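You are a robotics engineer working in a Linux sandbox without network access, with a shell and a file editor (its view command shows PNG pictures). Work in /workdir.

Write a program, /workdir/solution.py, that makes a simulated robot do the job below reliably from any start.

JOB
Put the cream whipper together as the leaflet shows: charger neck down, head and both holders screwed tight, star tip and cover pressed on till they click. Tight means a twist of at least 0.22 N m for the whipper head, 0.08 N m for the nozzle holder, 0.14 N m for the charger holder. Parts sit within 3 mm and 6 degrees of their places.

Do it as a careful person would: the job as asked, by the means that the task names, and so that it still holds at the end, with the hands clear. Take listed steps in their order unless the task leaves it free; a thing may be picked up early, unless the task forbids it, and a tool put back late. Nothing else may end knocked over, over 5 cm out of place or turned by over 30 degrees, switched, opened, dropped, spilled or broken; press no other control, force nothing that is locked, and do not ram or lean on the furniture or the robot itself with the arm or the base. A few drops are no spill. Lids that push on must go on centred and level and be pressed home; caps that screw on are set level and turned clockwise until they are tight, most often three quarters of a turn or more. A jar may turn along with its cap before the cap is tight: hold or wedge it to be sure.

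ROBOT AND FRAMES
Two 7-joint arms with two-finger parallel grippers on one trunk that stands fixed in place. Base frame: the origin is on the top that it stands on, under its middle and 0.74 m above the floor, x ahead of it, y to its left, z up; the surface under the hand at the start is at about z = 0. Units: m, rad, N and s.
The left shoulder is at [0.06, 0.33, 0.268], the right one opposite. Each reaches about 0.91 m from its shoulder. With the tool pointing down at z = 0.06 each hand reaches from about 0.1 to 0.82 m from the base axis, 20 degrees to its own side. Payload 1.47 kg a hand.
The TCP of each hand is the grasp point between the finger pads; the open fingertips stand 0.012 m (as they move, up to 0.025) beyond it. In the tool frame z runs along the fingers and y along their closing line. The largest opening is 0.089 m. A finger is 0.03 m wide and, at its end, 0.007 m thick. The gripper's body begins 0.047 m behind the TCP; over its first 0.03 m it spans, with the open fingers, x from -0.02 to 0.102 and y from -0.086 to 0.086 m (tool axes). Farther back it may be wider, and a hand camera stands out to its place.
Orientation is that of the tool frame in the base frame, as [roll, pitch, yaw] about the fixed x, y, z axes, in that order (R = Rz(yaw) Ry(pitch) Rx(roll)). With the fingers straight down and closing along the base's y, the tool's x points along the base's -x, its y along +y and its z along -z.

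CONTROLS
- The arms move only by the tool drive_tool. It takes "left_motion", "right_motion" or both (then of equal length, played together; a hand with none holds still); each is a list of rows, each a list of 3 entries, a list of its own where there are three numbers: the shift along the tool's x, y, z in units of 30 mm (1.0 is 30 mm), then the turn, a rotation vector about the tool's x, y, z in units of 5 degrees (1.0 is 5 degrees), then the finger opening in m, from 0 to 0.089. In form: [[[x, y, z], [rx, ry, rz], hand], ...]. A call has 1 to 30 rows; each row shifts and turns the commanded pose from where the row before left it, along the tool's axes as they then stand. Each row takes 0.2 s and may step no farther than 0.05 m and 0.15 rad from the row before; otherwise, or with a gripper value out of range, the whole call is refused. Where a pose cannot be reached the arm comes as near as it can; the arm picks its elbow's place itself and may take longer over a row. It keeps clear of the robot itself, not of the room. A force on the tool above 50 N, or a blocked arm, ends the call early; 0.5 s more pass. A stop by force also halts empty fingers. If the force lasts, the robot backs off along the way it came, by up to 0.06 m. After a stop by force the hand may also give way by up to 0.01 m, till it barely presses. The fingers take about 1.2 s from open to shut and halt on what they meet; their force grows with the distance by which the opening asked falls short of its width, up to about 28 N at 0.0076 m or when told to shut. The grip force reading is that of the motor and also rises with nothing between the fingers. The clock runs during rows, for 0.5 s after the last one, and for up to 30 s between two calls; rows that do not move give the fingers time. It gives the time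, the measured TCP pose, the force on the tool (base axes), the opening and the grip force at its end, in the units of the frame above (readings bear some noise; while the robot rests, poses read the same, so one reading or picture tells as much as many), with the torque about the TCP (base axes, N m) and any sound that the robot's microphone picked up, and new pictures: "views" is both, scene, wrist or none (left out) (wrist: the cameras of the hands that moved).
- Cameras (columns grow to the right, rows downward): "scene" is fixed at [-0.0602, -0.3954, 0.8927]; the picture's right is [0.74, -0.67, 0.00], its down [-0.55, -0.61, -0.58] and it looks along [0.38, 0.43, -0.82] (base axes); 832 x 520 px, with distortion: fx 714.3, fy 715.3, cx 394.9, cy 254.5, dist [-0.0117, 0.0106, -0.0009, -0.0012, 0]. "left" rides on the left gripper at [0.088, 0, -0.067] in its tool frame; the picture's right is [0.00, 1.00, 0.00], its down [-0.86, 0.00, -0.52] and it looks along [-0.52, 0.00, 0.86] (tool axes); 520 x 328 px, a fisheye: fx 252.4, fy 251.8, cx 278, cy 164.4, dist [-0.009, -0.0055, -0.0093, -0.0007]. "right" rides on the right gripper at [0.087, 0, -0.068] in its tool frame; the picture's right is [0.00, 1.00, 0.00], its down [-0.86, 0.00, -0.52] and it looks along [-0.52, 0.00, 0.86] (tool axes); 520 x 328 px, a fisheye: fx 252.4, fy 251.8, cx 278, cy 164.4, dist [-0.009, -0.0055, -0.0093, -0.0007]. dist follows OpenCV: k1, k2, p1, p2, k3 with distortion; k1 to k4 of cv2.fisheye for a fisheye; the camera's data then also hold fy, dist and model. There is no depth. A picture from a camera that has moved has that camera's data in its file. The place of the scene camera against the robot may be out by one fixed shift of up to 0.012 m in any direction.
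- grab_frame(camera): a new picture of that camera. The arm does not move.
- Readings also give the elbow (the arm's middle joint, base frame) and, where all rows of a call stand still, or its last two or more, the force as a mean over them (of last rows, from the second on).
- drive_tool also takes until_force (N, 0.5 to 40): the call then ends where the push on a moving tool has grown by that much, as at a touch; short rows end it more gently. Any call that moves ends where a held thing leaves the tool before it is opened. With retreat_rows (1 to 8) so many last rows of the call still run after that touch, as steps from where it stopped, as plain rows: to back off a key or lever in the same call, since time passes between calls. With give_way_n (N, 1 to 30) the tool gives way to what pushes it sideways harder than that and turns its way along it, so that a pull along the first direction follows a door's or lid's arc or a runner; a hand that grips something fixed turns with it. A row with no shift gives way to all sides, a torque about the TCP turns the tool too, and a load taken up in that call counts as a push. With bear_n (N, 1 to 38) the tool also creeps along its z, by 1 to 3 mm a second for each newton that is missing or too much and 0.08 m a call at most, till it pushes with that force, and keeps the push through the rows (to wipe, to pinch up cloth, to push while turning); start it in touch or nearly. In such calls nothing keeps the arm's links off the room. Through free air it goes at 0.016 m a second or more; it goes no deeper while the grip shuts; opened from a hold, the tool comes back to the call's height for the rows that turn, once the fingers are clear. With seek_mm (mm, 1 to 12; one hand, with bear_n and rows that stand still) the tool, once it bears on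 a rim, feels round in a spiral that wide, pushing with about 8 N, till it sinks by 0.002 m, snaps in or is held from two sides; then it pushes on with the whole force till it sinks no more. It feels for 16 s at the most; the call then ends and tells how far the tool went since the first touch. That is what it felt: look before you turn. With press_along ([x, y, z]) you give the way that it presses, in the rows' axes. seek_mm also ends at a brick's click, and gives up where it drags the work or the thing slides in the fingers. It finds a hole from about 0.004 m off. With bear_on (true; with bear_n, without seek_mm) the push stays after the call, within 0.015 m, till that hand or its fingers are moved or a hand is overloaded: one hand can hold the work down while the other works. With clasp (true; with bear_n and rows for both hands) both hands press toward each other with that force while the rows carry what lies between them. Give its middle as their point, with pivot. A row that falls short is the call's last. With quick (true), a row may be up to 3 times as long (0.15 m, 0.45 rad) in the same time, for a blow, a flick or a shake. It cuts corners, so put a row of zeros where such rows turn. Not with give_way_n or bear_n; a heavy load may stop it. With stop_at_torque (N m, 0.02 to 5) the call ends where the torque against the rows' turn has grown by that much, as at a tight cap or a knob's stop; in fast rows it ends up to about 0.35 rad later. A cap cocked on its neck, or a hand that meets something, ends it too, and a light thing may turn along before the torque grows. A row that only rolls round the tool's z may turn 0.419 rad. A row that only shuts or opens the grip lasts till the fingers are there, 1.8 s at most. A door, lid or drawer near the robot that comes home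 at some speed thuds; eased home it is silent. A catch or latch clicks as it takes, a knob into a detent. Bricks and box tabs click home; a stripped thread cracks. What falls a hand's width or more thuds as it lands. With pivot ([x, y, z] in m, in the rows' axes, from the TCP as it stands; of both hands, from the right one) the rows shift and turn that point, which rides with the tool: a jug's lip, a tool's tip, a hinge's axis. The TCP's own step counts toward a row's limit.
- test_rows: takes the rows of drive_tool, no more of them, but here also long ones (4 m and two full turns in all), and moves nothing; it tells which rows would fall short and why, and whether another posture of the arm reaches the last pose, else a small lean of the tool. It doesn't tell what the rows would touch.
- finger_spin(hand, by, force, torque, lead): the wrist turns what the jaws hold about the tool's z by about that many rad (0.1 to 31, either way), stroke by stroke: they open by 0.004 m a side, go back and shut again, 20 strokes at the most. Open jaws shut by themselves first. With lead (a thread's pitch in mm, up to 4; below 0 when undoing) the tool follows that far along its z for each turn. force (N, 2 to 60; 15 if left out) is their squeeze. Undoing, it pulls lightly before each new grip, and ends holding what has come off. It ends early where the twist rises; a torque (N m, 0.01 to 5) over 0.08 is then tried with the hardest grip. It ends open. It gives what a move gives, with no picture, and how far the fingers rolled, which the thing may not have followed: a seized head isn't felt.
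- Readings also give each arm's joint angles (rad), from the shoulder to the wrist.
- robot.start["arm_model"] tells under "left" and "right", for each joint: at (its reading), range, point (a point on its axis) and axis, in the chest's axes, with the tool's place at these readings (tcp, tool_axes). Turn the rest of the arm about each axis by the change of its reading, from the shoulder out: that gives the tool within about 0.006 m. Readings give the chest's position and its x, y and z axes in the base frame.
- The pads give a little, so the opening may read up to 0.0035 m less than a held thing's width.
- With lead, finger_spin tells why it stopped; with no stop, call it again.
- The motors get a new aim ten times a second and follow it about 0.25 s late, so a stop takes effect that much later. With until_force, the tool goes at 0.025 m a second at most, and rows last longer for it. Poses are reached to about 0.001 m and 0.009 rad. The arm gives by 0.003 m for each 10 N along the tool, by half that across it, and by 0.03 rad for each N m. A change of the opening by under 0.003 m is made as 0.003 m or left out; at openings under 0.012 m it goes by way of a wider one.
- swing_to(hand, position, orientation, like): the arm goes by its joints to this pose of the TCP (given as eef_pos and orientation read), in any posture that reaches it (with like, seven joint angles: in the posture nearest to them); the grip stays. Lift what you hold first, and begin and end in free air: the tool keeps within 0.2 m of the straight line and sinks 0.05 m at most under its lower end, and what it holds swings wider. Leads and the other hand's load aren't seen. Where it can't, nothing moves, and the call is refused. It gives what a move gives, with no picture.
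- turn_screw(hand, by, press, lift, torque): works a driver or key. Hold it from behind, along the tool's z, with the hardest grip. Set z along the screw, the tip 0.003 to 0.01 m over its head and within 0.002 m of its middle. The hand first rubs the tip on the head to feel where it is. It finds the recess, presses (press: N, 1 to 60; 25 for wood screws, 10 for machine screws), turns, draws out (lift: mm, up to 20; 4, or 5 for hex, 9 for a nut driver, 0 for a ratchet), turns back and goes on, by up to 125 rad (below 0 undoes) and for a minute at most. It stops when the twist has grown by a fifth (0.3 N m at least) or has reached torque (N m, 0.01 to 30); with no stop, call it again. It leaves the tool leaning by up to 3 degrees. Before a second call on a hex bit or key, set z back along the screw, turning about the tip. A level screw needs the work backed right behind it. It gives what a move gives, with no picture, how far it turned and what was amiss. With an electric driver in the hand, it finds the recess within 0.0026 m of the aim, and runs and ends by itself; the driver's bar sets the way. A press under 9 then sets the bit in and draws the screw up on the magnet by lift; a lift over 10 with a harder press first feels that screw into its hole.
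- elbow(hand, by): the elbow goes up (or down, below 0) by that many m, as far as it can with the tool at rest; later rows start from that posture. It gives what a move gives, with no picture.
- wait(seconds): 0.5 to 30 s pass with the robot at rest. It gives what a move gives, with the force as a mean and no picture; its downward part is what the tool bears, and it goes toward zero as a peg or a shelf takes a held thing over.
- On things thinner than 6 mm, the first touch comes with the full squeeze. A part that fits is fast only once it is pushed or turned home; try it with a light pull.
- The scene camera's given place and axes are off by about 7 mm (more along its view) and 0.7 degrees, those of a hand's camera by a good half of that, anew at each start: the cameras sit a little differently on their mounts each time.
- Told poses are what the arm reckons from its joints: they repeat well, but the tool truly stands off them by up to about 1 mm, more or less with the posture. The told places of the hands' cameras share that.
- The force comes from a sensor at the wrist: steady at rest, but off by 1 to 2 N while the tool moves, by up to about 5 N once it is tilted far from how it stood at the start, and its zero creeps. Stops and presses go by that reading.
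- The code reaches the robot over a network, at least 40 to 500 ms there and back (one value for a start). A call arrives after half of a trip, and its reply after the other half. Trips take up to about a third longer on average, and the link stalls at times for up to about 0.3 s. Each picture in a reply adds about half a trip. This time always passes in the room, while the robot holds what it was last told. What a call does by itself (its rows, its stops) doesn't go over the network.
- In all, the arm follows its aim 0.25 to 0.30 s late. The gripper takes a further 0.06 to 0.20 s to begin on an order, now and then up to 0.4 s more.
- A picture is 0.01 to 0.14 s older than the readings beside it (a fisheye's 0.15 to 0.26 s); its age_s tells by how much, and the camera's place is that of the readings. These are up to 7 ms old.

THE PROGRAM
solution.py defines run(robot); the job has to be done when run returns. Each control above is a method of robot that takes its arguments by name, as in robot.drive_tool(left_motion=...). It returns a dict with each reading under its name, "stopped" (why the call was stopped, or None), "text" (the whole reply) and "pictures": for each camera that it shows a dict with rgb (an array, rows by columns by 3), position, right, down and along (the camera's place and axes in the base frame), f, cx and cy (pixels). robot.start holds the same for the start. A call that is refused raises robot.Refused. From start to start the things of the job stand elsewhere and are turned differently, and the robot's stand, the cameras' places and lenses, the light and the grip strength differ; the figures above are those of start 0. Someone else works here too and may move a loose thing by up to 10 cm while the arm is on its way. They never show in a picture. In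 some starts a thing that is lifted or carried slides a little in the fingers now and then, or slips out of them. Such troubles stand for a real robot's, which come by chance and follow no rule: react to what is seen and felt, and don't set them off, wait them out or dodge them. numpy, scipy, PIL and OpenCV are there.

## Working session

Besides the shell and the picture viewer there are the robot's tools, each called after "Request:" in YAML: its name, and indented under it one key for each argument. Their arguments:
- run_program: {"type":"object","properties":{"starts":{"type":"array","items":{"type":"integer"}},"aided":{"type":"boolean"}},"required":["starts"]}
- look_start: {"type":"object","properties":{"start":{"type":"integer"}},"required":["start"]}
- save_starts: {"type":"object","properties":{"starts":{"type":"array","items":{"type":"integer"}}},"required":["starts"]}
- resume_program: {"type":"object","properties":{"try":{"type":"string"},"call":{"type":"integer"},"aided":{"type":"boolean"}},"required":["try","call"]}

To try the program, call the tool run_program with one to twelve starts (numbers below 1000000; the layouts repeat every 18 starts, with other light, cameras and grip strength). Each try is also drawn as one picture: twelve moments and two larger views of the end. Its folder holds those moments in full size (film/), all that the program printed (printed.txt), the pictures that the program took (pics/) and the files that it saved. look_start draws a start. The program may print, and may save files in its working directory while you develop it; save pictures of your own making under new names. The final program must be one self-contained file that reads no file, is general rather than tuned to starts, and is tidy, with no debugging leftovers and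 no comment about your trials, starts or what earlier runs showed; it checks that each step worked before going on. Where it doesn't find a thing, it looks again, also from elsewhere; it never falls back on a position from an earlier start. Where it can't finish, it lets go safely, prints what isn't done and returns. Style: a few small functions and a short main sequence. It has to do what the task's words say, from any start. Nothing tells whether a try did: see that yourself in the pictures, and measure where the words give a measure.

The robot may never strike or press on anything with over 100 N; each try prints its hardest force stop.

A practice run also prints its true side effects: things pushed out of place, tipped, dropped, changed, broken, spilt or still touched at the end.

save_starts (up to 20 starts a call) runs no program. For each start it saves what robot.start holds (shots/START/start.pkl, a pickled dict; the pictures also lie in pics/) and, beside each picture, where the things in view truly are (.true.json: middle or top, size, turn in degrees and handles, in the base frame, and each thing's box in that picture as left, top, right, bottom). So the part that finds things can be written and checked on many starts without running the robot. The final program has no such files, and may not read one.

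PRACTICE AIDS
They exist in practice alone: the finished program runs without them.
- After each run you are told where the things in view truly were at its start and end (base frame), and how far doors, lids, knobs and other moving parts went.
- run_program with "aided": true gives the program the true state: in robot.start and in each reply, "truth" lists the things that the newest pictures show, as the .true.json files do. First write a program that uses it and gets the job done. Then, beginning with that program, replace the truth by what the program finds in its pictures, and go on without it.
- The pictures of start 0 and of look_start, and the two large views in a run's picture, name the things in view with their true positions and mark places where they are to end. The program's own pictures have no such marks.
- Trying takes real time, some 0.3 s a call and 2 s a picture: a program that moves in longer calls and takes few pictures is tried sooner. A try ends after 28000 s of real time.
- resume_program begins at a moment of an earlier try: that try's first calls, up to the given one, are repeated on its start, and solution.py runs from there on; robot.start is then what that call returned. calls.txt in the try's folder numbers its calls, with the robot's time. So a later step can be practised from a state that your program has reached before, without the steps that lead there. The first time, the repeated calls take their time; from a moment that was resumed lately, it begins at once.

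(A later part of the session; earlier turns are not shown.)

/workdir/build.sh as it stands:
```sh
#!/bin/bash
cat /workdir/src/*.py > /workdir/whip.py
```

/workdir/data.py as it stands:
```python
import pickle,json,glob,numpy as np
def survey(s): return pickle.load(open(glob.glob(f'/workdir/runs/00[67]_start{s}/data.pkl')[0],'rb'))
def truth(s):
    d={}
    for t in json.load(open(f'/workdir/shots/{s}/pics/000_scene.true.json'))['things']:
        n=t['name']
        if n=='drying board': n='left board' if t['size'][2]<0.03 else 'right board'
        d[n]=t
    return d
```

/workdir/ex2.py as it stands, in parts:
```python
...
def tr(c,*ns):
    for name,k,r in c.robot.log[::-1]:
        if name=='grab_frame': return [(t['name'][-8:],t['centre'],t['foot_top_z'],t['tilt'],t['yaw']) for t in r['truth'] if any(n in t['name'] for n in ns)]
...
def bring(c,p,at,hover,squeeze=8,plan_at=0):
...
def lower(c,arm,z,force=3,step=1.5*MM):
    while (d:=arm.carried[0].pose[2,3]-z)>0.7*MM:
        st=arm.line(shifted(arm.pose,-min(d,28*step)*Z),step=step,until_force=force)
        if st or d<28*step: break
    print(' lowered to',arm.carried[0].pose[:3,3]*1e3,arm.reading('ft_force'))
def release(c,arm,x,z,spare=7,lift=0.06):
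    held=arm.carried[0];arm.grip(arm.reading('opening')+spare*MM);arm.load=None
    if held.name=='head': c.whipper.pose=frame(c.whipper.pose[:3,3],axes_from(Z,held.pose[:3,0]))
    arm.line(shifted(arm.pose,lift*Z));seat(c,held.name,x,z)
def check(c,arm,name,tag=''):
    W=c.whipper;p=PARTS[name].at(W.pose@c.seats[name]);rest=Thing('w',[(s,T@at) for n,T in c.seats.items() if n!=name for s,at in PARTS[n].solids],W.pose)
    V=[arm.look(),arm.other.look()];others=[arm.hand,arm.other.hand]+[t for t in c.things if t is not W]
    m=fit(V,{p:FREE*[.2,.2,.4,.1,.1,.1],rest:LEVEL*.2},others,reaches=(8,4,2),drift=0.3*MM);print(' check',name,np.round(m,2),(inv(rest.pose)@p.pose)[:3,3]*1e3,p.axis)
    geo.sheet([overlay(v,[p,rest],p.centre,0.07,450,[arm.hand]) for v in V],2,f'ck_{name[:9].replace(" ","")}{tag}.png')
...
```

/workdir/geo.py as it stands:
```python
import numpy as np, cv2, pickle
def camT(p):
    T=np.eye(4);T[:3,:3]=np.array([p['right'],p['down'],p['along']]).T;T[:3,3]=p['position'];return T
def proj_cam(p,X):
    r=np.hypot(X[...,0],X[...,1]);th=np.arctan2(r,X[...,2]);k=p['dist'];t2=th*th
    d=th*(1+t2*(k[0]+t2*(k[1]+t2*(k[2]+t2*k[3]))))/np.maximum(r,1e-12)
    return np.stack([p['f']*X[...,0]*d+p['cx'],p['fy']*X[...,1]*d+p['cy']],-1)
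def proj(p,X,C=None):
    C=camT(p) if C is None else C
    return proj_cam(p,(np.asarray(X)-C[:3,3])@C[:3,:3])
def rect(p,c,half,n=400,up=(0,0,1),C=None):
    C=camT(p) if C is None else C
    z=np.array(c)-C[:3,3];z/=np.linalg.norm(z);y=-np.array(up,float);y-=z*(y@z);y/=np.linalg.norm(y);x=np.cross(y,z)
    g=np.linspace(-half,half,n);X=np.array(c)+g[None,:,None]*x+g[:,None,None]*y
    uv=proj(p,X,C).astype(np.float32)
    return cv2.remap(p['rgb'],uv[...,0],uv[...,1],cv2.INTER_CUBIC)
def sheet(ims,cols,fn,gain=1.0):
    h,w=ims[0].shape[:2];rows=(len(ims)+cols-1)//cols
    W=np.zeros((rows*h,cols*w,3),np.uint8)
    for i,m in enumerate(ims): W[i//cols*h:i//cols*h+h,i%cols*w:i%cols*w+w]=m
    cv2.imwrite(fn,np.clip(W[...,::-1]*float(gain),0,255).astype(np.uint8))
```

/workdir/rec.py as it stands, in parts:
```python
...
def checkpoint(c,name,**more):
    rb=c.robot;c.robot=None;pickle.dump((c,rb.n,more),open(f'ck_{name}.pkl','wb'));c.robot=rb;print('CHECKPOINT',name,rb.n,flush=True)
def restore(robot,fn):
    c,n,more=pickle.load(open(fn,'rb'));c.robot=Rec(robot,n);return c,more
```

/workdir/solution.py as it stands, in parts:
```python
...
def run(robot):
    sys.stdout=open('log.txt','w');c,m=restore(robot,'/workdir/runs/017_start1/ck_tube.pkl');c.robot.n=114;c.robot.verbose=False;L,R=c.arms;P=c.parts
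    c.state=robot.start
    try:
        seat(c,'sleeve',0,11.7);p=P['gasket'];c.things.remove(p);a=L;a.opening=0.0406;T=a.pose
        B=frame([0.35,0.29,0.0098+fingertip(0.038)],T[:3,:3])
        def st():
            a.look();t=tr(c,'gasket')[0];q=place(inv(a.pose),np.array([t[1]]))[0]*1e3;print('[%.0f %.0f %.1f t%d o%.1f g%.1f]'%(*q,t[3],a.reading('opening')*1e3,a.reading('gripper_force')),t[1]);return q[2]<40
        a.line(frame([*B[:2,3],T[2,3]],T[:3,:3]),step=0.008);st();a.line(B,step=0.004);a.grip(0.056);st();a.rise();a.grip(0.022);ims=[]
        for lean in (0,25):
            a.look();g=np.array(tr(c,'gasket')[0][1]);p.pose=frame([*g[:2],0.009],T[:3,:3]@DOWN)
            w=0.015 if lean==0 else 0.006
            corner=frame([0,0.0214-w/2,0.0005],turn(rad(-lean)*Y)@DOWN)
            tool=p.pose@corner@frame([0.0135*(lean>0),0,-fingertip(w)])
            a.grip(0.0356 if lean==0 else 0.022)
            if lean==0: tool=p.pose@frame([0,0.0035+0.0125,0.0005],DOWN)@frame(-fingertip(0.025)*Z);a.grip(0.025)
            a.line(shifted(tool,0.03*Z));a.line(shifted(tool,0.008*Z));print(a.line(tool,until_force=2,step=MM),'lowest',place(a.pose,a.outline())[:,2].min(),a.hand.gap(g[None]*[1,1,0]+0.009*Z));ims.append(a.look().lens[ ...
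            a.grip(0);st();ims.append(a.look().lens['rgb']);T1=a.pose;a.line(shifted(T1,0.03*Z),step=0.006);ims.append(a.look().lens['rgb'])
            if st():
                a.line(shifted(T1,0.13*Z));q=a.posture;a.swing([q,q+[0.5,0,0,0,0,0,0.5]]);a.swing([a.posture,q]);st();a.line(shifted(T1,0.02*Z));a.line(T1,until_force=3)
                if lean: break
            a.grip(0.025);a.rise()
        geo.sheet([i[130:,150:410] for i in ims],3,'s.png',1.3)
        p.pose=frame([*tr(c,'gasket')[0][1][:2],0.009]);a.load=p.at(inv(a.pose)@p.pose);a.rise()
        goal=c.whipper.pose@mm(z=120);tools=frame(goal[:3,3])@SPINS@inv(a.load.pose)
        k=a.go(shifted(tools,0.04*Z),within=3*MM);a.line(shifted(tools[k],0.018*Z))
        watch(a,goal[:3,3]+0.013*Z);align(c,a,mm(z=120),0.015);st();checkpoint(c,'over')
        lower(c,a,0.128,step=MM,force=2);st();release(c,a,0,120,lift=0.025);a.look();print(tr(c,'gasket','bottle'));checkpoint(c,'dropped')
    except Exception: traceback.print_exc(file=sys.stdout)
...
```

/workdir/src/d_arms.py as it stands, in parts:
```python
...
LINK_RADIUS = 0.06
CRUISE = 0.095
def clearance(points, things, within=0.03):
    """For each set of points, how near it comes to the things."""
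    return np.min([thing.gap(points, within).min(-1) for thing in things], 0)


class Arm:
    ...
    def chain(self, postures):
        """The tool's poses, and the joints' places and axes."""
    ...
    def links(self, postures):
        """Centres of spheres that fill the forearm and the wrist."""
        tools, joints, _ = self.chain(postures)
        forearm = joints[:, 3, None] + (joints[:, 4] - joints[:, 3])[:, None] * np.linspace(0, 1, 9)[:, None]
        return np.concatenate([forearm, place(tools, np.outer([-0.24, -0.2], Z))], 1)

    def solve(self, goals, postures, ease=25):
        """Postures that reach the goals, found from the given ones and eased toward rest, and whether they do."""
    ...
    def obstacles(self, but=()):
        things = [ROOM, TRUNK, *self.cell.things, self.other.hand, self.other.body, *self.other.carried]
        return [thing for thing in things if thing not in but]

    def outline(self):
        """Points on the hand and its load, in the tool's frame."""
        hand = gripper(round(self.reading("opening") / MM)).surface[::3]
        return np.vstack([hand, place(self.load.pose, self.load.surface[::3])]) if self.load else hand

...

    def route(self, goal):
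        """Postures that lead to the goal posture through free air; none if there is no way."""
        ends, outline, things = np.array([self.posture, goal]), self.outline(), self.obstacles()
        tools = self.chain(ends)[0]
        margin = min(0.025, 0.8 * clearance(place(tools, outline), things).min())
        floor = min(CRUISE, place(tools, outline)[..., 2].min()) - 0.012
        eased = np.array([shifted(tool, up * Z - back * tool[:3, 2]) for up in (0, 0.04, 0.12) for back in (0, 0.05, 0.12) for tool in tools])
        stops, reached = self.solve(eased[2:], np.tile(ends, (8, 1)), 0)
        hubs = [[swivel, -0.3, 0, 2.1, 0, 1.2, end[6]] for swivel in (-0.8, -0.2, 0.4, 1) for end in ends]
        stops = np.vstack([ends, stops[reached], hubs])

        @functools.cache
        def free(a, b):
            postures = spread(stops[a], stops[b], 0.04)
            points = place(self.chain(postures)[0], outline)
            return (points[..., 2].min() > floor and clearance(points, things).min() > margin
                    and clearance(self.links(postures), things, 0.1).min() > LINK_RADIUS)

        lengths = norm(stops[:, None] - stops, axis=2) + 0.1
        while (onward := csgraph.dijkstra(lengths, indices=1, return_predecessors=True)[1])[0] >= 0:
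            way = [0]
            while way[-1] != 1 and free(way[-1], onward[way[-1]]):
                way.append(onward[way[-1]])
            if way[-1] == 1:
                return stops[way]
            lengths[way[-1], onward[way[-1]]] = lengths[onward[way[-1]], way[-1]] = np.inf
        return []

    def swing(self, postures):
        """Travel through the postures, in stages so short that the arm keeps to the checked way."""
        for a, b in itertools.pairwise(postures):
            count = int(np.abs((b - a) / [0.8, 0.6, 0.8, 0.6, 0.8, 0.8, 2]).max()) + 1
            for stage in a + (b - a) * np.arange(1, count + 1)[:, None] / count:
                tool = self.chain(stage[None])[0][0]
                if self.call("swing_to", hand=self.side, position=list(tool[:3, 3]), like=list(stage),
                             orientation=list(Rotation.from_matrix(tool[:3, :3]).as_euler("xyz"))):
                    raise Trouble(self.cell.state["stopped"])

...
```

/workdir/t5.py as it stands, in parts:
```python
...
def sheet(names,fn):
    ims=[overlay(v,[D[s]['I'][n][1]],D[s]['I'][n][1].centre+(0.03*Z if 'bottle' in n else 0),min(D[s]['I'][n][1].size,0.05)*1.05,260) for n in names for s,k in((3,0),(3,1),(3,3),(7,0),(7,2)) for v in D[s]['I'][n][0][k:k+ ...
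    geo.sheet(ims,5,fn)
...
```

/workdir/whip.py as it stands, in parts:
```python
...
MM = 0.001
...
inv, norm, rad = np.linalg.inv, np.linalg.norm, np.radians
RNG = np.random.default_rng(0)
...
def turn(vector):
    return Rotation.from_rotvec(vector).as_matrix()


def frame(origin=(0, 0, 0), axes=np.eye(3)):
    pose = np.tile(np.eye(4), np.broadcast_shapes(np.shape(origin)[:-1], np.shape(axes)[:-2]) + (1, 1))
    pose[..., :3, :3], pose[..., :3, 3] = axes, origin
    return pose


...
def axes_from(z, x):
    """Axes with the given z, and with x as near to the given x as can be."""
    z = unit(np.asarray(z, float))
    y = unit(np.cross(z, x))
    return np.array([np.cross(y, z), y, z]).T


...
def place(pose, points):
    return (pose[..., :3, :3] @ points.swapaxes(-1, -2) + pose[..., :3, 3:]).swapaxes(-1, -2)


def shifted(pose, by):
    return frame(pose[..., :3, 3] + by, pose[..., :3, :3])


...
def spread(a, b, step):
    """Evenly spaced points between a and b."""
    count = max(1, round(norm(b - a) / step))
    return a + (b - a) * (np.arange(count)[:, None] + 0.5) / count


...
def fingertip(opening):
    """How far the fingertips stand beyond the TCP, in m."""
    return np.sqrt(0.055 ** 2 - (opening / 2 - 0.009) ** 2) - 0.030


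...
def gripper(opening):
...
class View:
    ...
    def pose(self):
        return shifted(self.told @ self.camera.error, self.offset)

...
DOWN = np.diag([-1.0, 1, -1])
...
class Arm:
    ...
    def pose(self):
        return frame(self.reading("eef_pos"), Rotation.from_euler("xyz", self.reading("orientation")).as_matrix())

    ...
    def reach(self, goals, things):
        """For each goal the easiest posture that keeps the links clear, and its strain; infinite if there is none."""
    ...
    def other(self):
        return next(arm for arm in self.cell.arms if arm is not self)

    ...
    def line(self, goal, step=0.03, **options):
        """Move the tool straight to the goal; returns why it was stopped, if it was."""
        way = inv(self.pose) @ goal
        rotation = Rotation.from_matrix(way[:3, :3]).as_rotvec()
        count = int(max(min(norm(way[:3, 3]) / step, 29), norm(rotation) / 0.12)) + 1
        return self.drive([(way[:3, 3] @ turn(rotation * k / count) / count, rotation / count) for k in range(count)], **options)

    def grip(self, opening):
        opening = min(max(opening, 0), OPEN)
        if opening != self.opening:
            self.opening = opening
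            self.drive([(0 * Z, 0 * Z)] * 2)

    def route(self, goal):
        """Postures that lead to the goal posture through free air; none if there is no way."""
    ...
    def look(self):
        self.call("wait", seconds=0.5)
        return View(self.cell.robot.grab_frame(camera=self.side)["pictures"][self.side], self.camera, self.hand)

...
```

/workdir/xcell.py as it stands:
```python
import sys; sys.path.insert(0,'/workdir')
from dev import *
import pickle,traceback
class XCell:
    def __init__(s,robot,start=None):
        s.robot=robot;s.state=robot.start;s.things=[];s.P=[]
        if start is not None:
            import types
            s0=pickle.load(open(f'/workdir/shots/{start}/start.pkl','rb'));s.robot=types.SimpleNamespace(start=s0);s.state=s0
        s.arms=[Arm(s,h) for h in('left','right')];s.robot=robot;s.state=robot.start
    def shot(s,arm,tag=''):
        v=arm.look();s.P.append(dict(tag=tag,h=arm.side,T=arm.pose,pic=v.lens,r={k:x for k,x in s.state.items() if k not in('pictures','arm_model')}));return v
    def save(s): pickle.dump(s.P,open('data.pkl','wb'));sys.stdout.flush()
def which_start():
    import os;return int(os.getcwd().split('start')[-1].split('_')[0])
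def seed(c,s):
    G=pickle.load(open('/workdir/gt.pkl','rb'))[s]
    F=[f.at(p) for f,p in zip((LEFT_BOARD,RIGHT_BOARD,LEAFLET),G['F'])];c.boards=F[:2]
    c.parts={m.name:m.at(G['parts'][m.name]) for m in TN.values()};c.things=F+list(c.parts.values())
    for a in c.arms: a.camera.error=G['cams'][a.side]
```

```bash
cd /workdir; cat runs/022_start1/log.txt | cut -c1-170
```

```text
[-0 1 17.7 t0 o41.1 g0.7] [0.351, 0.291, 0.04]
[-0 1 22.1 t0 o55.9 g0.1] [0.35, 0.29, 0.012]
  #130 177s drive_ l {'until_force': 2} p[363.8 297.   34.4] F[0.  0.3 0.2] Mz-0.010 o25.2 g0 j7 2.22 
None lowest 0.009469974056115441 [0.]
[1 -13 22.5 t0 o14.0 g27.5] [0.352, 0.291, 0.012]
[0 -14 22.4 t0 o14.0 g28.2] [0.351, 0.29, 0.042]
[1 -14 23.2 t0 o14.0 g27.5] [0.352, 0.291, 0.141]
  #149 194s drive_ l {'until_force': 3} p[363.9 297.4  34.5] F[-0.2  0.3  0.4] Mz-0.010 o14.0 g28 j7 2.22 
  #157 203s drive_ l {'until_force': 2} p[351.6 315.7  38. ] F[-0.8  1.4  3.5] Mz-0.050 o21.3 g0 j7 1.29 stopped in row 3 (left hand): the force on the tool changed by as
stopped in row 3 (left hand): the force on the tool changed by as much as was asked; the commanded pose now lies on the row's line, as far along as the tool got lowest 0.
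[-0 -14 21.1 t22 o14.0 g28.2] [0.343, 0.301, 0.019]
[0 -14 20.6 t22 o14.0 g28.0] [0.343, 0.302, 0.049]
[0 -14 20.5 t22 o14.0 g27.8] [0.343, 0.301, 0.15]
  #176 221s drive_ l {'until_force': 3} p[351.1 315.8  38.2] F[ 0.5  0.9 -0.5] Mz-0.070 o14.0 g28 j7 1.24 
 align gasket [0.22 0.51] held moved [-5.42 -2.44  0.22] W [ 0.02 -0.13 -0.28] err [ 3.94  2.62 -4.22] rot [ 1.83  0.33 -0.  ]
 align gasket [0.27 0.53] held moved [-3.1  -0.53 -1.09] W [-0.15  0.22 -0.12] err [2.77 1.18 1.2 ] rot [ 2.44 -1.82  0.  ]
 align gasket [0.22 0.52] held moved [-0.4   0.65 -0.09] W [-0.09 -0.13  0.04] err [ 0.58 -0.42 -0.59] rot [-3.82 -1.82  0.  ]
[1 -14 21.0 t18 o14.0 g27.9] [0.33, 0.058, 0.146]
CHECKPOINT over 202
  #203 256s drive_ l {'until_force': 2} p[340.   46.3 159.9] F[0.4 0.9 0.7] Mz0.030 o14.0 g28 j7 0.73 
 lowered to [320.52  55.9  128.61] [0.4 0.9 0.7]
[0 -14 21.5 t18 o14.0 g27.9] [0.329, 0.058, 0.14]
[('r bottle', [0.321, 0.056, 0.059], [0.0, 0.118], 0, -78.0), ('gasket', [0.328, 0.062, 0.165], [0.155, 0.176], 18, -21.0)]
CHECKPOINT dropped 209
```

View /workdir/runs/022_start1/s.png

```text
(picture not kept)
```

```bash
cd /workdir; python - <<'E'
s=open('solution.py').read()
s=s.replace("for lean in (0,25):","for lean in (30,30):").replace("corner=frame([0,0.0214-w/2,0.0005]","corner=frame([0.002,0.0214-w/2,0.0005]").replace("frame([0.0135*(lean>0),0,","frame([0.015,0,")
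s=s.replace("if lean: break","if len(ims)>3: break").replace("p.pose=frame([*g[:2],0.009],T[:3,:3]@DOWN)","p.pose=frame([*g[:2],0.009],turn(-0.9*Z)@T[:3,:3]@DOWN)")
open('solution.py','w').write(s)
E
python -c "
from whip import *
c=frame([0.002,0.0184,0.0005],turn(rad(-30)*Y)@DOWN)@frame([0.015,0,-fingertip(0.006)]);P=place(c,gripper(6).surface);print(P[P[:,2].argsort()[:6]]*1e3)"
```

```text
[[-23.98076211  24.9        -14.5       ]
 [-23.98076211  21.4        -14.5       ]
 [-23.98076211  28.4        -14.5       ]
 [-23.98076211  11.9        -14.5       ]
 [-23.98076211  15.4        -14.5       ]
 [-23.98076211   8.4        -14.5       ]]
```

```bash
cd /workdir; sed -i 's/frame(\[0.015,0,/frame([-0.015,0,/' solution.py; python -c "
from whip import *
c=frame([0.002,0.0184,0.0005],turn(rad(-30)*Y)@DOWN)@frame([-0.015,0,-fingertip(0.006)]);P=place(c,gripper(6).surface);print(P[P[:,2].argsort()[[0,7,8,13,14]]]*1e3, c)"
```

```text
[[2.00000000e+00 2.49000000e+01 5.00000000e-01]
 [5.71153744e+00 2.84000000e+01 2.64285714e+00]
 [5.71153744e+00 2.49000000e+01 2.64285714e+00]
 [3.46944695e-15 8.40000000e+00 3.96410162e+00]
 [1.73472348e-15 2.14000000e+01 3.96410162e+00]] [[-0.8660254   0.          0.5         0.00265451]
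 [ 0.          1.          0.          0.0184    ]
 [-0.5         0.         -0.8660254   0.02936636]
 [ 0.          0.          0.          1.        ]]
```

Request:
resume_program:
  try: "018_start1"
  call: 114
  aided: true

```text
start 1: the program ran to its end; ended at 252 s after 92 calls; force stops 0; side effects: none; picture: runs/023_start1/film.png
truly, at the start (base frame, m): whipper bottle middle [0.321, 0.056, 0.059], turned -78.0 degrees; grip sleeve middle [0.474, 0.204, 0.032], turned -178.0 degrees; measuring tube middle [0.224, 0.198, 0.034], turned 117.0 degrees; gasket middle [0.42, 0.294, 0.022], turned 85.0 degrees; valve piston middle [0.235, -0.183, 0.028], turned -86.0 degrees; cream charger middle [0.234, -0.277, 0.033], turned 122.0 degrees; whipper head middle [0.376, 0.217, 0.038], turned 98.0 degrees; nozzle holder middle [0.474, -0.107, 0.021], turned 138.0 degrees; charger holder middle [0.301, -0.212, 0.024], turned -171.0 degrees; star tip middle [0.403, -0.074, 0.017], turned -108.0 degrees; tip cover middle [0.465, -0.249, 0.019], turned -97.0 degrees; drying board middle [0.347, -0.159, 0.019], turned -89.0 degrees; leaflet middle [0.63, 0.03, 0.133], turned -90.0 degrees; drying board middle [0.361, 0.248, 0.012], turned -95.0 degrees
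truly, at the end (base frame, m): whipper bottle middle [0.321, 0.056, 0.059], turned -78.0 degrees; grip sleeve middle [0.321, 0.056, 0.034], turned 151.0 degrees; measuring tube middle [0.322, 0.056, 0.108], turned 103.0 degrees; gasket middle [0.321, 0.056, 0.132], turned 14.0 degrees; valve piston middle [0.235, -0.183, 0.028], turned -86.0 degrees; cream charger middle [0.234, -0.277, 0.033], turned 122.0 degrees; whipper head middle [0.376, 0.217, 0.038], turned 98.0 degrees; nozzle holder middle [0.474, -0.107, 0.021], turned 138.0 degrees; charger holder middle [0.301, -0.212, 0.024], turned -171.0 degrees; star tip middle [0.403, -0.074, 0.017], turned -108.0 degrees; tip cover middle [0.465, -0.249, 0.019], turned -97.0 degrees; drying board middle [0.347, -0.159, 0.019], turned -89.0 degrees; drying board middle [0.361, 0.248, 0.012], turned -95.0 degrees; leaflet middle [0.63, 0.03, 0.133], turned -90.0 degrees
```

```bash
cd /workdir; cat runs/023_start1/log.txt | cut -c1-150
```

```text
[-0 1 17.7 t0 o41.1 g0.7] [0.351, 0.291, 0.04]
[-0 1 22.1 t0 o55.9 g0.1] [0.35, 0.29, 0.012]
  #128 176s drive_ l {'until_force': 2} p[366.2 281.   39.4] F[0.7 0.7 0.3] Mz-0.030 o22.1 g0 j7 0.52 
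None lowest 0.01023524489516139 [0.]
[15 -18 23.0 t0 o4.7 g26.1] [0.35, 0.289, 0.012]
[16 -18 23.7 t0 o4.7 g25.6] [0.35, 0.289, 0.041]
[15 -18 23.4 t0 o4.7 g26.2] [0.35, 0.288, 0.142]
  #147 193s drive_ l {'until_force': 3} p[366.4 280.4  39.5] F[0.1 0.6 1. ] Mz-0.020 o4.7 g26 j7 0.52 
  #155 203s drive_ l {'until_force': 2} p[367.3 279.   38.1] F[0.8 0.6 0.6] Mz-0.040 o22.1 g0 j7 0.52 stopped in row 8 (left hand): the force on the t
stopped in row 8 (left hand): the force on the tool changed by as much as was asked; the commanded pose now lies on the row's line, as far along as th
[14 -18 22.6 t0 o5.2 g26.9] [0.351, 0.286, 0.012]
[14 -19 23.5 t0 o5.2 g26.5] [0.35, 0.287, 0.04]
[14 -18 23.4 t0 o5.2 g26.4] [0.35, 0.286, 0.142]
  #174 221s drive_ l {'until_force': 3} p[367.6 279.8  38.8] F[ 0.7 -0.5  2.7] Mz0.010 o5.2 g26 j7 0.51 
 align gasket [0.67 0.53] held moved [ 1.27 -0.71  0.5 ] W [ 0.   -0.09 -0.41] err [-1.11  0.96 -5.07] rot [ 0.84 -0.14  0.  ]
 align gasket [0.68 0.54] held moved [ 0.11 -0.2  -0.22] W [ 0.06 -0.12 -0.05] err [-0.63  0.3   0.18] rot [ 0.31  0.45 -0.  ]
 align gasket [0.68 0.54] held moved [0.04 0.1  0.06] W [-0.04  0.07 -0.07] err [ 0.38 -0.18  0.04] rot [-0.18  0.14  0.  ]
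[15 -19 23.0 t1 o5.2 g26.7] [0.321, 0.056, 0.137]
CHECKPOINT over 199
  #200 247s drive_ l {'until_force': 2} p[317.8  36.9 160.8] F[0.3 0.1 1.7] Mz-0.010 o5.2 g27 j7 0.46 stopped in row 6 (left hand): the force on the t
 lowered to [320.62  54.99 131.55] [0.3 0.1 1.7]
[15 -18 23.5 t1 o5.2 g26.3] [0.321, 0.055, 0.133]
[('r bottle', [0.321, 0.056, 0.059], [0.0, 0.118], 0, -78.0), ('gasket', [0.321, 0.056, 0.132], [0.126, 0.137], 7, 14.0)]
CHECKPOINT dropped 206
```

```bash
cd /workdir; cat > solution.py <<'E'
import sys; sys.path.insert(0,'/workdir')
from ex2 import *
def run(robot):
    sys.stdout=open('log.txt','w');c,m=restore(robot,'/workdir/runs/023_start1/ck_dropped.pkl');c.robot.verbose=False;L,R=c.arms;P=c.parts
    try:
        a=L;check(c,a,'gasket','0');A=axes_from(-Z,a.pose[:3,0])
        T=frame(c.whipper.pose[:3,3]+(0.143+fingertip(0.033))*Z,A);a.line(shifted(T,0.02*Z));a.grip(0.033);a.line(T);a.look();print(tr(c,'gasket','tube'))
        for k in range(2):
            a.line(shifted(T,-0.020*Z),step=MM,until_force=6);a.look();a.other.look();print(tr(c,'gasket','bottle','tube'),'tips',a.pose[2,3]-fingertip(0.033))
        a.line(shifted(a.pose,0.06*Z));a.grip(OPEN);check(c,a,'gasket');print(tr(c,'gasket','tube','bottle'))
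        checkpoint(c,'gasket')
    except Exception: traceback.print_exc(file=sys.stdout)
    sys.stdout.flush()
E
```

```text
(no output)
```

Request:
resume_program:
  try: "023_start1"
  call: 206
  aided: true

```text
start 1: the program ran to its end; ended at 275 s after 25 calls; force stops 0; side effects: none; picture: runs/024_start1/film.png
truly, at the start (base frame, m): whipper bottle middle [0.321, 0.056, 0.059], turned -78.0 degrees; grip sleeve middle [0.474, 0.204, 0.032], turned -178.0 degrees; measuring tube middle [0.224, 0.198, 0.034], turned 117.0 degrees; gasket middle [0.42, 0.294, 0.022], turned 85.0 degrees; valve piston middle [0.235, -0.183, 0.028], turned -86.0 degrees; cream charger middle [0.234, -0.277, 0.033], turned 122.0 degrees; whipper head middle [0.376, 0.217, 0.038], turned 98.0 degrees; nozzle holder middle [0.474, -0.107, 0.021], turned 138.0 degrees; charger holder middle [0.301, -0.212, 0.024], turned -171.0 degrees; star tip middle [0.403, -0.074, 0.017], turned -108.0 degrees; tip cover middle [0.465, -0.249, 0.019], turned -97.0 degrees; drying board middle [0.347, -0.159, 0.019], turned -89.0 degrees; leaflet middle [0.63, 0.03, 0.133], turned -90.0 degrees; drying board middle [0.361, 0.248, 0.012], turned -95.0 degrees
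truly, at the end (base frame, m): whipper bottle middle [0.321, 0.056, 0.059], turned -78.0 degrees; grip sleeve middle [0.321, 0.056, 0.034], turned 151.0 degrees; measuring tube middle [0.321, 0.057, 0.108], turned 103.0 degrees; gasket middle [0.321, 0.055, 0.13], turned 13.0 degrees; valve piston middle [0.235, -0.183, 0.028], turned -86.0 degrees; cream charger middle [0.234, -0.277, 0.033], turned 122.0 degrees; whipper head middle [0.376, 0.217, 0.038], turned 98.0 degrees; nozzle holder middle [0.474, -0.107, 0.021], turned 138.0 degrees; charger holder middle [0.301, -0.212, 0.024], turned -171.0 degrees; star tip middle [0.403, -0.074, 0.017], turned -108.0 degrees; tip cover middle [0.465, -0.249, 0.019], turned -97.0 degrees; drying board middle [0.347, -0.159, 0.019], turned -89.0 degrees; drying board middle [0.361, 0.248, 0.012], turned -95.0 degrees; leaflet middle [0.63, 0.03, 0.133], turned -90.0 degrees
```

```bash
cd /workdir/runs/024_start1; cat log.txt | cut -c1-230;python -c "
import cv2,numpy as np
a=[cv2.imread(f)[50:400] for f in ('ck_gasket0.png','ck_gasket.png')];cv2.imwrite('/workdir/v/a.png',np.vstack(a))"
```

```text
 check gasket [0.21 0.49] [  1.05   0.37 121.56] [0.04 0.   1.  ]
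[('ing tube', [0.322, 0.056, 0.108], [0.083, 0.132], 0, 103.0), ('gasket', [0.321, 0.056, 0.132], [0.126, 0.137], 7, 14.0)]
  #216 263s drive_ l {'until_force': 6} p[320.8  55.3 157.3] F[-0.1  0.7  0.3] Mz-0.010 o32.8 g0 j7 0.67 stopped in row 14 (left hand): the force on the tool changed by as much as was asked; the commanded pose now lies on the row'
[('r bottle', [0.321, 0.056, 0.059], [0.0, 0.118], 0, -78.0), ('ing tube', [0.321, 0.057, 0.108], [0.083, 0.132], 0, 103.0), ('gasket', [0.321, 0.056, 0.13], [0.127, 0.133], 0, 14.0)] tips 0.13321376320574158
  #221 267s drive_ l {'until_force': 6} p[320.8  55.  156.7] F[0.3 0.4 0.2] Mz-0.010 o32.8 g0 j7 0.67 stopped in row 6 (left hand): the force on the tool changed by as much as was asked; the commanded pose now lies on the row's li
[('r bottle', [0.321, 0.056, 0.059], [0.0, 0.118], 0, -78.0), ('ing tube', [0.321, 0.057, 0.108], [0.083, 0.132], 0, 103.0), ('gasket', [0.321, 0.055, 0.13], [0.127, 0.133], 1, 13.0)] tips 0.13221376320574157
 check gasket [0.37 0.61] [  0.19   0.07 120.08] [0.01 0.   1.  ]
[('r bottle', [0.321, 0.056, 0.059], [0.0, 0.118], 0, -78.0), ('ing tube', [0.321, 0.057, 0.108], [0.083, 0.132], 0, 103.0), ('gasket', [0.321, 0.055, 0.13], [0.127, 0.133], 1, 13.0)]
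CHECKPOINT gasket 231
```

View /workdir/v/a.png

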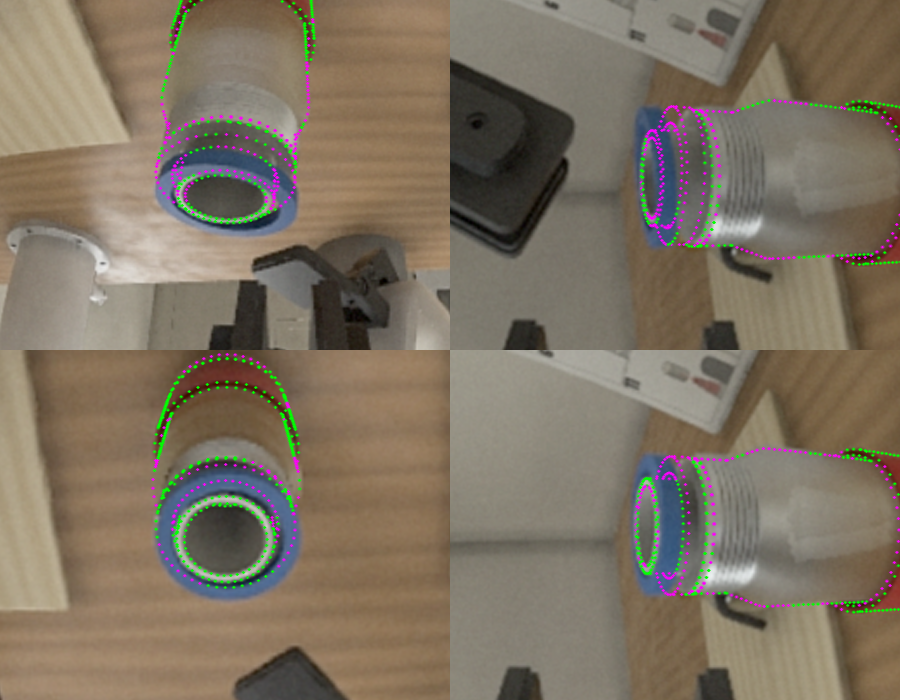

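```bash
cd /workdir; sed -i 's/0\.033/0.036/g; s/check(c,a,.gasket.,.0.);//' solution.py; python - <<'E'
s=open('/workdir/solution.py').read()
s=s.replace("        checkpoint(c,'gasket')\n","""        checkpoint(c,'gasket')
        a=bring(c,P['head'],mm(z=104),0.032);lower(c,a,0.100,step=MM);a.other.look();print(tr(c,'head','bottle'))
        release(c,a,0,113,spare=12);check(c,a,'head');print(tr(c,'head','bottle'))
        checkpoint(c,'head',side=a.side)
""")
open('/workdir/solution.py','w').write(s)
E
```

```text
(no output)
```

Request:
resume_program:
  try: "023_start1"
  call: 206
  aided: true

```text
start 1: the program ran to its end; ended at 272 s after 21 calls; force stops 0; side effects: none; picture: runs/025_start1/film.png
truly, at the start (base frame, m): whipper bottle middle [0.321, 0.056, 0.059], turned -78.0 degrees; grip sleeve middle [0.474, 0.204, 0.032], turned -178.0 degrees; measuring tube middle [0.224, 0.198, 0.034], turned 117.0 degrees; gasket middle [0.42, 0.294, 0.022], turned 85.0 degrees; valve piston middle [0.235, -0.183, 0.028], turned -86.0 degrees; cream charger middle [0.234, -0.277, 0.033], turned 122.0 degrees; whipper head middle [0.376, 0.217, 0.038], turned 98.0 degrees; nozzle holder middle [0.474, -0.107, 0.021], turned 138.0 degrees; charger holder middle [0.301, -0.212, 0.024], turned -171.0 degrees; star tip middle [0.403, -0.074, 0.017], turned -108.0 degrees; tip cover middle [0.465, -0.249, 0.019], turned -97.0 degrees; drying board middle [0.347, -0.159, 0.019], turned -89.0 degrees; leaflet middle [0.63, 0.03, 0.133], turned -90.0 degrees; drying board middle [0.361, 0.248, 0.012], turned -95.0 degrees
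truly, at the end (base frame, m): whipper bottle middle [0.321, 0.056, 0.059], turned -78.0 degrees; grip sleeve middle [0.321, 0.056, 0.034], turned 151.0 degrees; measuring tube middle [0.322, 0.056, 0.108], turned 103.0 degrees; gasket middle [0.322, 0.055, 0.13], turned 13.0 degrees; valve piston middle [0.235, -0.183, 0.028], turned -86.0 degrees; cream charger middle [0.234, -0.277, 0.033], turned 122.0 degrees; whipper head middle [0.376, 0.217, 0.038], turned 98.0 degrees; nozzle holder middle [0.474, -0.107, 0.021], turned 138.0 degrees; charger holder middle [0.301, -0.212, 0.024], turned -171.0 degrees; star tip middle [0.403, -0.074, 0.017], turned -108.0 degrees; tip cover middle [0.465, -0.249, 0.019], turned -97.0 degrees; drying board middle [0.347, -0.159, 0.019], turned -89.0 degrees; drying board middle [0.361, 0.248, 0.012], turned -95.0 degrees; leaflet middle [0.63, 0.03, 0.133], turned -90.0 degrees
```

```bash
cd /workdir/runs/025_start1; cat log.txt | sed 's/stopped in row \([0-9]*\).*/STOP \1/' | cut -c1-230
```

```text
[('ing tube', [0.322, 0.056, 0.108], [0.083, 0.132], 0, 103.0), ('gasket', [0.321, 0.056, 0.132], [0.126, 0.137], 7, 14.0)]
  #212 260s drive_ l {'until_force': 6} p[321.3  54.9 157.5] F[0.1 0.4 0.7] Mz-0.010 o35.9 g0 j7 0.66 STOP 14
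[('r bottle', [0.321, 0.056, 0.059], [0.0, 0.118], 0, -78.0), ('ing tube', [0.322, 0.056, 0.108], [0.083, 0.132], 0, 103.0), ('gasket', [0.321, 0.055, 0.131], [0.128, 0.133], 0, 14.0)] tips 0.13324136013499785
  #217 264s drive_ l {'until_force': 6} p[321.1  54.9 156.7] F[-0.1  0.6  0.5] Mz-0.010 o35.9 g0 j7 0.65 STOP 6
[('r bottle', [0.321, 0.056, 0.059], [0.0, 0.118], 0, -78.0), ('ing tube', [0.322, 0.056, 0.108], [0.083, 0.132], 0, 103.0), ('gasket', [0.322, 0.055, 0.13], [0.127, 0.132], 0, 13.0)] tips 0.13274136013499785
 check gasket [0.38 0.61] [  0.2   -0.57 120.63] [-0.01 -0.01  1.  ]
[('r bottle', [0.321, 0.056, 0.059], [0.0, 0.118], 0, -78.0), ('ing tube', [0.322, 0.056, 0.108], [0.083, 0.132], 0, 103.0), ('gasket', [0.322, 0.055, 0.13], [0.127, 0.132], 0, 13.0)]
CHECKPOINT gasket 227
Traceback (most recent call last):
  File "solution.py", line 12, in run
    a=bring(c,P['head'],mm(z=104),0.032);lower(c,a,0.100,step=MM);a.other.look();print(tr(c,'head','bottle'))
  File "/workdir/ex2.py", line 29, in bring
    goal=c.whipper.pose@at;refit(c,p)
                           ~~~~~^^^^^
  File "/workdir/ex2.py", line 12, in refit
    V=look_round(c,p.centre);old=p.centre
  File "/workdir/whip.py", line 752, in look_round
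    arm.other.park()
    ~~~~~~~~~~~~~~^^
  File "/workdir/whip.py", line 638, in park
    self.go(goal[None])
    ~~~~~~~^^^^^^^^^^^^
  File "/workdir/whip.py", line 623, in go
    raise Trouble(f"the {self.side} arm finds no free way")
whip.Trouble: the right arm finds no free way
```

```bash
cd /workdir; python - <<'E'
s=open('/workdir/solution.py').read()
s=s.replace("for k in range(2):","for k in (6,12,20,35):").replace("until_force=6","until_force=k").replace("shifted(T,-0.020*Z),step=MM","shifted(T,-0.021*Z),step=MM")
open('/workdir/solution.py','w').write(s)
p='src/d_arms.py';s=open(p).read()
s=s.replace("        floor = min(","        girth = min(LINK_RADIUS, 0.9 * clearance(self.links(ends), things, 0.1).min())\n        floor = min(").replace("things, 0.1).min() > LINK_RADIUS)","things, 0.1).min() > girth)")
open(p,'w').write(s)
E
./build.sh; ls v runs/008_start0 runs/008_start0/pics| head -60 | tr '\n' ' '; cat > t11.py <<'E'
from ex2 import *
c,m=restore(type('R',(),dict(start=None,Refused=Exception)),'/workdir/runs/025_start1/ck_gasket.pkl');L,R=c.arms
o=R;ends=np.array([o.posture]);tools=o.chain(ends)[0]
for t in o.obstacles(): print(t.name,clearance(place(tools,o.outline()),[t])*1e3,clearance(o.links(ends),[t],0.1)*1e3)
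E
python t11.py
```

```text
runs/008_start0: calls.txt data.pkl film film.png log.txt pics printed.txt solution.py  runs/008_start0/pics: 000_left.json 000_left.png 000_right.json 000_right.png 000_scene.json 000_scene.png 008_right.json 008_right.png 011_left.json 011_left.png 015_right.json 015_right.png 017_left.json 017_left.png 021_right.json 021_right.png 023_left.json 023_left.png 027_right.json 027_right.png 029_left.json 029_left.png 033_right.json 033_right.png 037_right.json 037_right.png  v: a.png b.png sc0.png sc1.png sc2.png room [30.] [100.]
trunk [30.] [76.16]
left board [30.] [100.]
right board [30.] [100.]
leaflet [30.] [100.]
whipper [30.] [100.]
head [30.] [100.]
piston [30.] [100.]
nozzle holder [30.] [100.]
charger [30.] [100.]
charger holder [30.] [100.]
star tip [30.] [100.]
cover [30.] [100.]
hand [30.] [100.]
arm [30.] [100.]
```

```bash
cd /workdir; cat >> t11.py <<'E'
print(L.pose[:3,3],R.pose,R.posture,L.posture)
goal = frame((0.22, -0.52, 0.35), turn(-rad(90) * Z) @ DOWN)
q,st=R.reach(goal[None],R.obstacles());print(q,st,len(R.route(q[0])))
for t in R.obstacles(): print(t.name,clearance(place(goal[None],R.outline()),[t])*1e3,clearance(R.links(q),[t],0.1)*1e3,end=' ')
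E
python t11.py | tail -7; python - <<'E'
import pickle,numpy as np,geo,cv2
from dev import *
P=pickle.load(open('/workdir/runs/008_start0/data.pkl','rb'));ims=[cv2.resize(q['pic']['rgb'],None,fx=1,fy=1) for q in P[:6]];geo.sheet(ims,2,'v/a.png',1.3)
E
```

```text
arm [30.] [100.]
[0.32 0.06 0.22] [[ 0.59 -0.12  0.8   0.25]
 [-0.81 -0.18  0.56  0.04]
 [ 0.08 -0.98 -0.2   0.15]
 [ 0.    0.    0.    1.  ]] [ 1.04 -0.09  0.47  2.86 -2.15  1.12 -1.94] [ 0.66 -0.3   0.14  2.38  0.04  1.06  0.65]
[[-0.18 -0.88 -0.4   2.32 -0.3   1.66 -2.04]] [1.01] 0
room [30.] [100.] trunk [30.] [100.] left board [30.] [100.] right board [30.] [100.] leaflet [30.] [100.] whipper [30.] [100.] head [30.] [100.] piston [30.] [100.] nozzle holder [30.] [100.] charger [30.] [100.] charger holder [30.] [100.] star tip [30.] [100.] cover [30.] [100.] hand [30.] [100.] arm [30.] [100.] 
```

View /workdir/v/a.png

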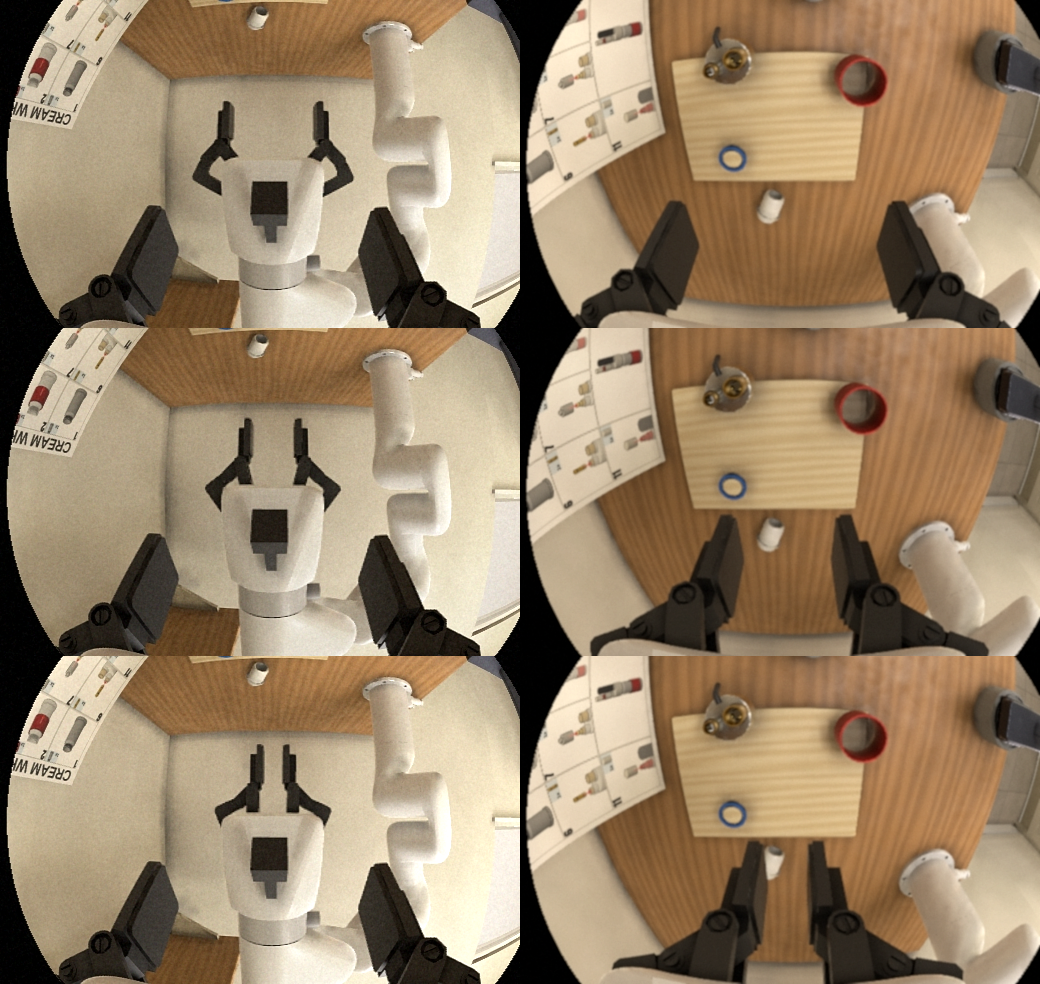

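```bash
cd /workdir; python - <<'E'
p='src/d_arms.py';s=open(p).read()
a=s.index('    def route(self, goal):');b=s.index('    def swing(self')
s=s[:a]+'''    def route(self, goal):
        """Postures that lead to the goal posture through free air; none if there is no way."""
        ends, outline, things = np.array([self.posture, goal]), self.outline(), self.obstacles()

        def room(postures):
            """For each posture: the hand's height, its distance from things, and that of the links."""
            points = place(self.chain(postures)[0], outline)
            return np.c_[points[..., 2].min(1), clearance(points, things), clearance(self.links(postures), things, 0.1)]

        least = np.minimum(room(ends).min(0) * [0.85, 0.7, 0.9], [CRUISE - 0.012, 0.02, LINK_RADIUS])
        free = functools.cache(lambda a, b: (room(spread(stops[a], stops[b], 0.04)) > least).all())
        eased = [shifted(tool, up * Z - back * tool[:3, 2]) for up in (0, 0.04, 0.12) for back in (0, 0.05, 0.12)
                 for tool in self.chain(ends)[0]]
        hubs = [[swivel, -0.3, 0, 2.1, 0, 1.2, end[6]] for swivel in (-0.8, -0.2, 0.4, 1) for end in ends]
        stops, more = ends, np.vstack([self.solve(np.array(eased[2:]), np.tile(ends, (8, 1)), 0)[0], hubs])
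        for _ in range(3):
            stops = np.vstack([stops, more[(room(more) > least).all(1)]])
            lengths = norm(stops[:, None] - stops, axis=2) + 0.1
            while (onward := csgraph.dijkstra(lengths, indices=1, return_predecessors=True)[1])[0] >= 0:
                way = [0]
                while way[-1] != 1 and free(way[-1], onward[way[-1]]):
                    way.append(onward[way[-1]])
                if way[-1] == 1:
                    return stops[way]
                lengths[way[-1], onward[way[-1]]] = lengths[onward[way[-1]], way[-1]] = np.inf
            more = np.clip(RNG.normal(RNG.choice(stops, 30), 0.35), self.limits[0] + 0.15, self.limits[1] - 0.15)
        return []

'''+s[b:]
open(p,'w').write(s)
E
./build.sh; cat >> t11.py <<'E'
t=time.time();w=R.route(q[0]);print(time.time()-t,w)
E
OMP_NUM_THREADS=1 python t11.py | tail -7 | cut -c1-200
```

```text
 [ 0.08 -0.98 -0.2   0.15]
 [ 0.    0.    0.    1.  ]] [ 1.04 -0.09  0.47  2.86 -2.15  1.12 -1.94] [ 0.66 -0.3   0.14  2.38  0.04  1.06  0.65]
[[-0.18 -0.88 -0.4   2.32 -0.3   1.66 -2.04]] [1.01] 3
room [30.] [100.] trunk [30.] [100.] left board [30.] [100.] right board [30.] [100.] leaflet [30.] [100.] whipper [30.] [100.] head [30.] [100.] piston [30.] [100.] nozzle holder [30.] [100.] charger
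 [ 1.15 -0.26  0.56  2.96 -1.92  1.08 -1.98]
 [ 0.27 -0.27 -0.24  2.57 -0.44  1.15 -1.91]
 [-0.18 -0.88 -0.4   2.32 -0.3   1.66 -2.04]]
```

Request:
resume_program:
  try: "023_start1"
  call: 206
  aided: true

```text
start 1: the program ran to its end; ended at 281 s after 31 calls; force stops 0; side effects: none; picture: runs/026_start1/film.png
truly, at the start (base frame, m): whipper bottle middle [0.321, 0.056, 0.059], turned -78.0 degrees; grip sleeve middle [0.474, 0.204, 0.032], turned -178.0 degrees; measuring tube middle [0.224, 0.198, 0.034], turned 117.0 degrees; gasket middle [0.42, 0.294, 0.022], turned 85.0 degrees; valve piston middle [0.235, -0.183, 0.028], turned -86.0 degrees; cream charger middle [0.234, -0.277, 0.033], turned 122.0 degrees; whipper head middle [0.376, 0.217, 0.038], turned 98.0 degrees; nozzle holder middle [0.474, -0.107, 0.021], turned 138.0 degrees; charger holder middle [0.301, -0.212, 0.024], turned -171.0 degrees; star tip middle [0.403, -0.074, 0.017], turned -108.0 degrees; tip cover middle [0.465, -0.249, 0.019], turned -97.0 degrees; drying board middle [0.347, -0.159, 0.019], turned -89.0 degrees; leaflet middle [0.63, 0.03, 0.133], turned -90.0 degrees; drying board middle [0.361, 0.248, 0.012], turned -95.0 degrees
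truly, at the end (base frame, m): whipper bottle middle [0.321, 0.056, 0.059], turned -78.0 degrees; grip sleeve middle [0.321, 0.056, 0.034], turned 151.0 degrees; measuring tube middle [0.322, 0.056, 0.108], turned 102.0 degrees; gasket middle [0.323, 0.055, 0.123], turned 13.0 degrees; valve piston middle [0.235, -0.183, 0.028], turned -86.0 degrees; cream charger middle [0.234, -0.277, 0.033], turned 122.0 degrees; whipper head middle [0.376, 0.217, 0.038], turned 98.0 degrees; nozzle holder middle [0.474, -0.107, 0.021], turned 138.0 degrees; charger holder middle [0.301, -0.212, 0.024], turned -171.0 degrees; star tip middle [0.403, -0.074, 0.017], turned -108.0 degrees; tip cover middle [0.465, -0.249, 0.019], turned -97.0 degrees; drying board middle [0.347, -0.159, 0.019], turned -89.0 degrees; drying board middle [0.361, 0.248, 0.012], turned -95.0 degrees; leaflet middle [0.63, 0.03, 0.133], turned -90.0 degrees
```

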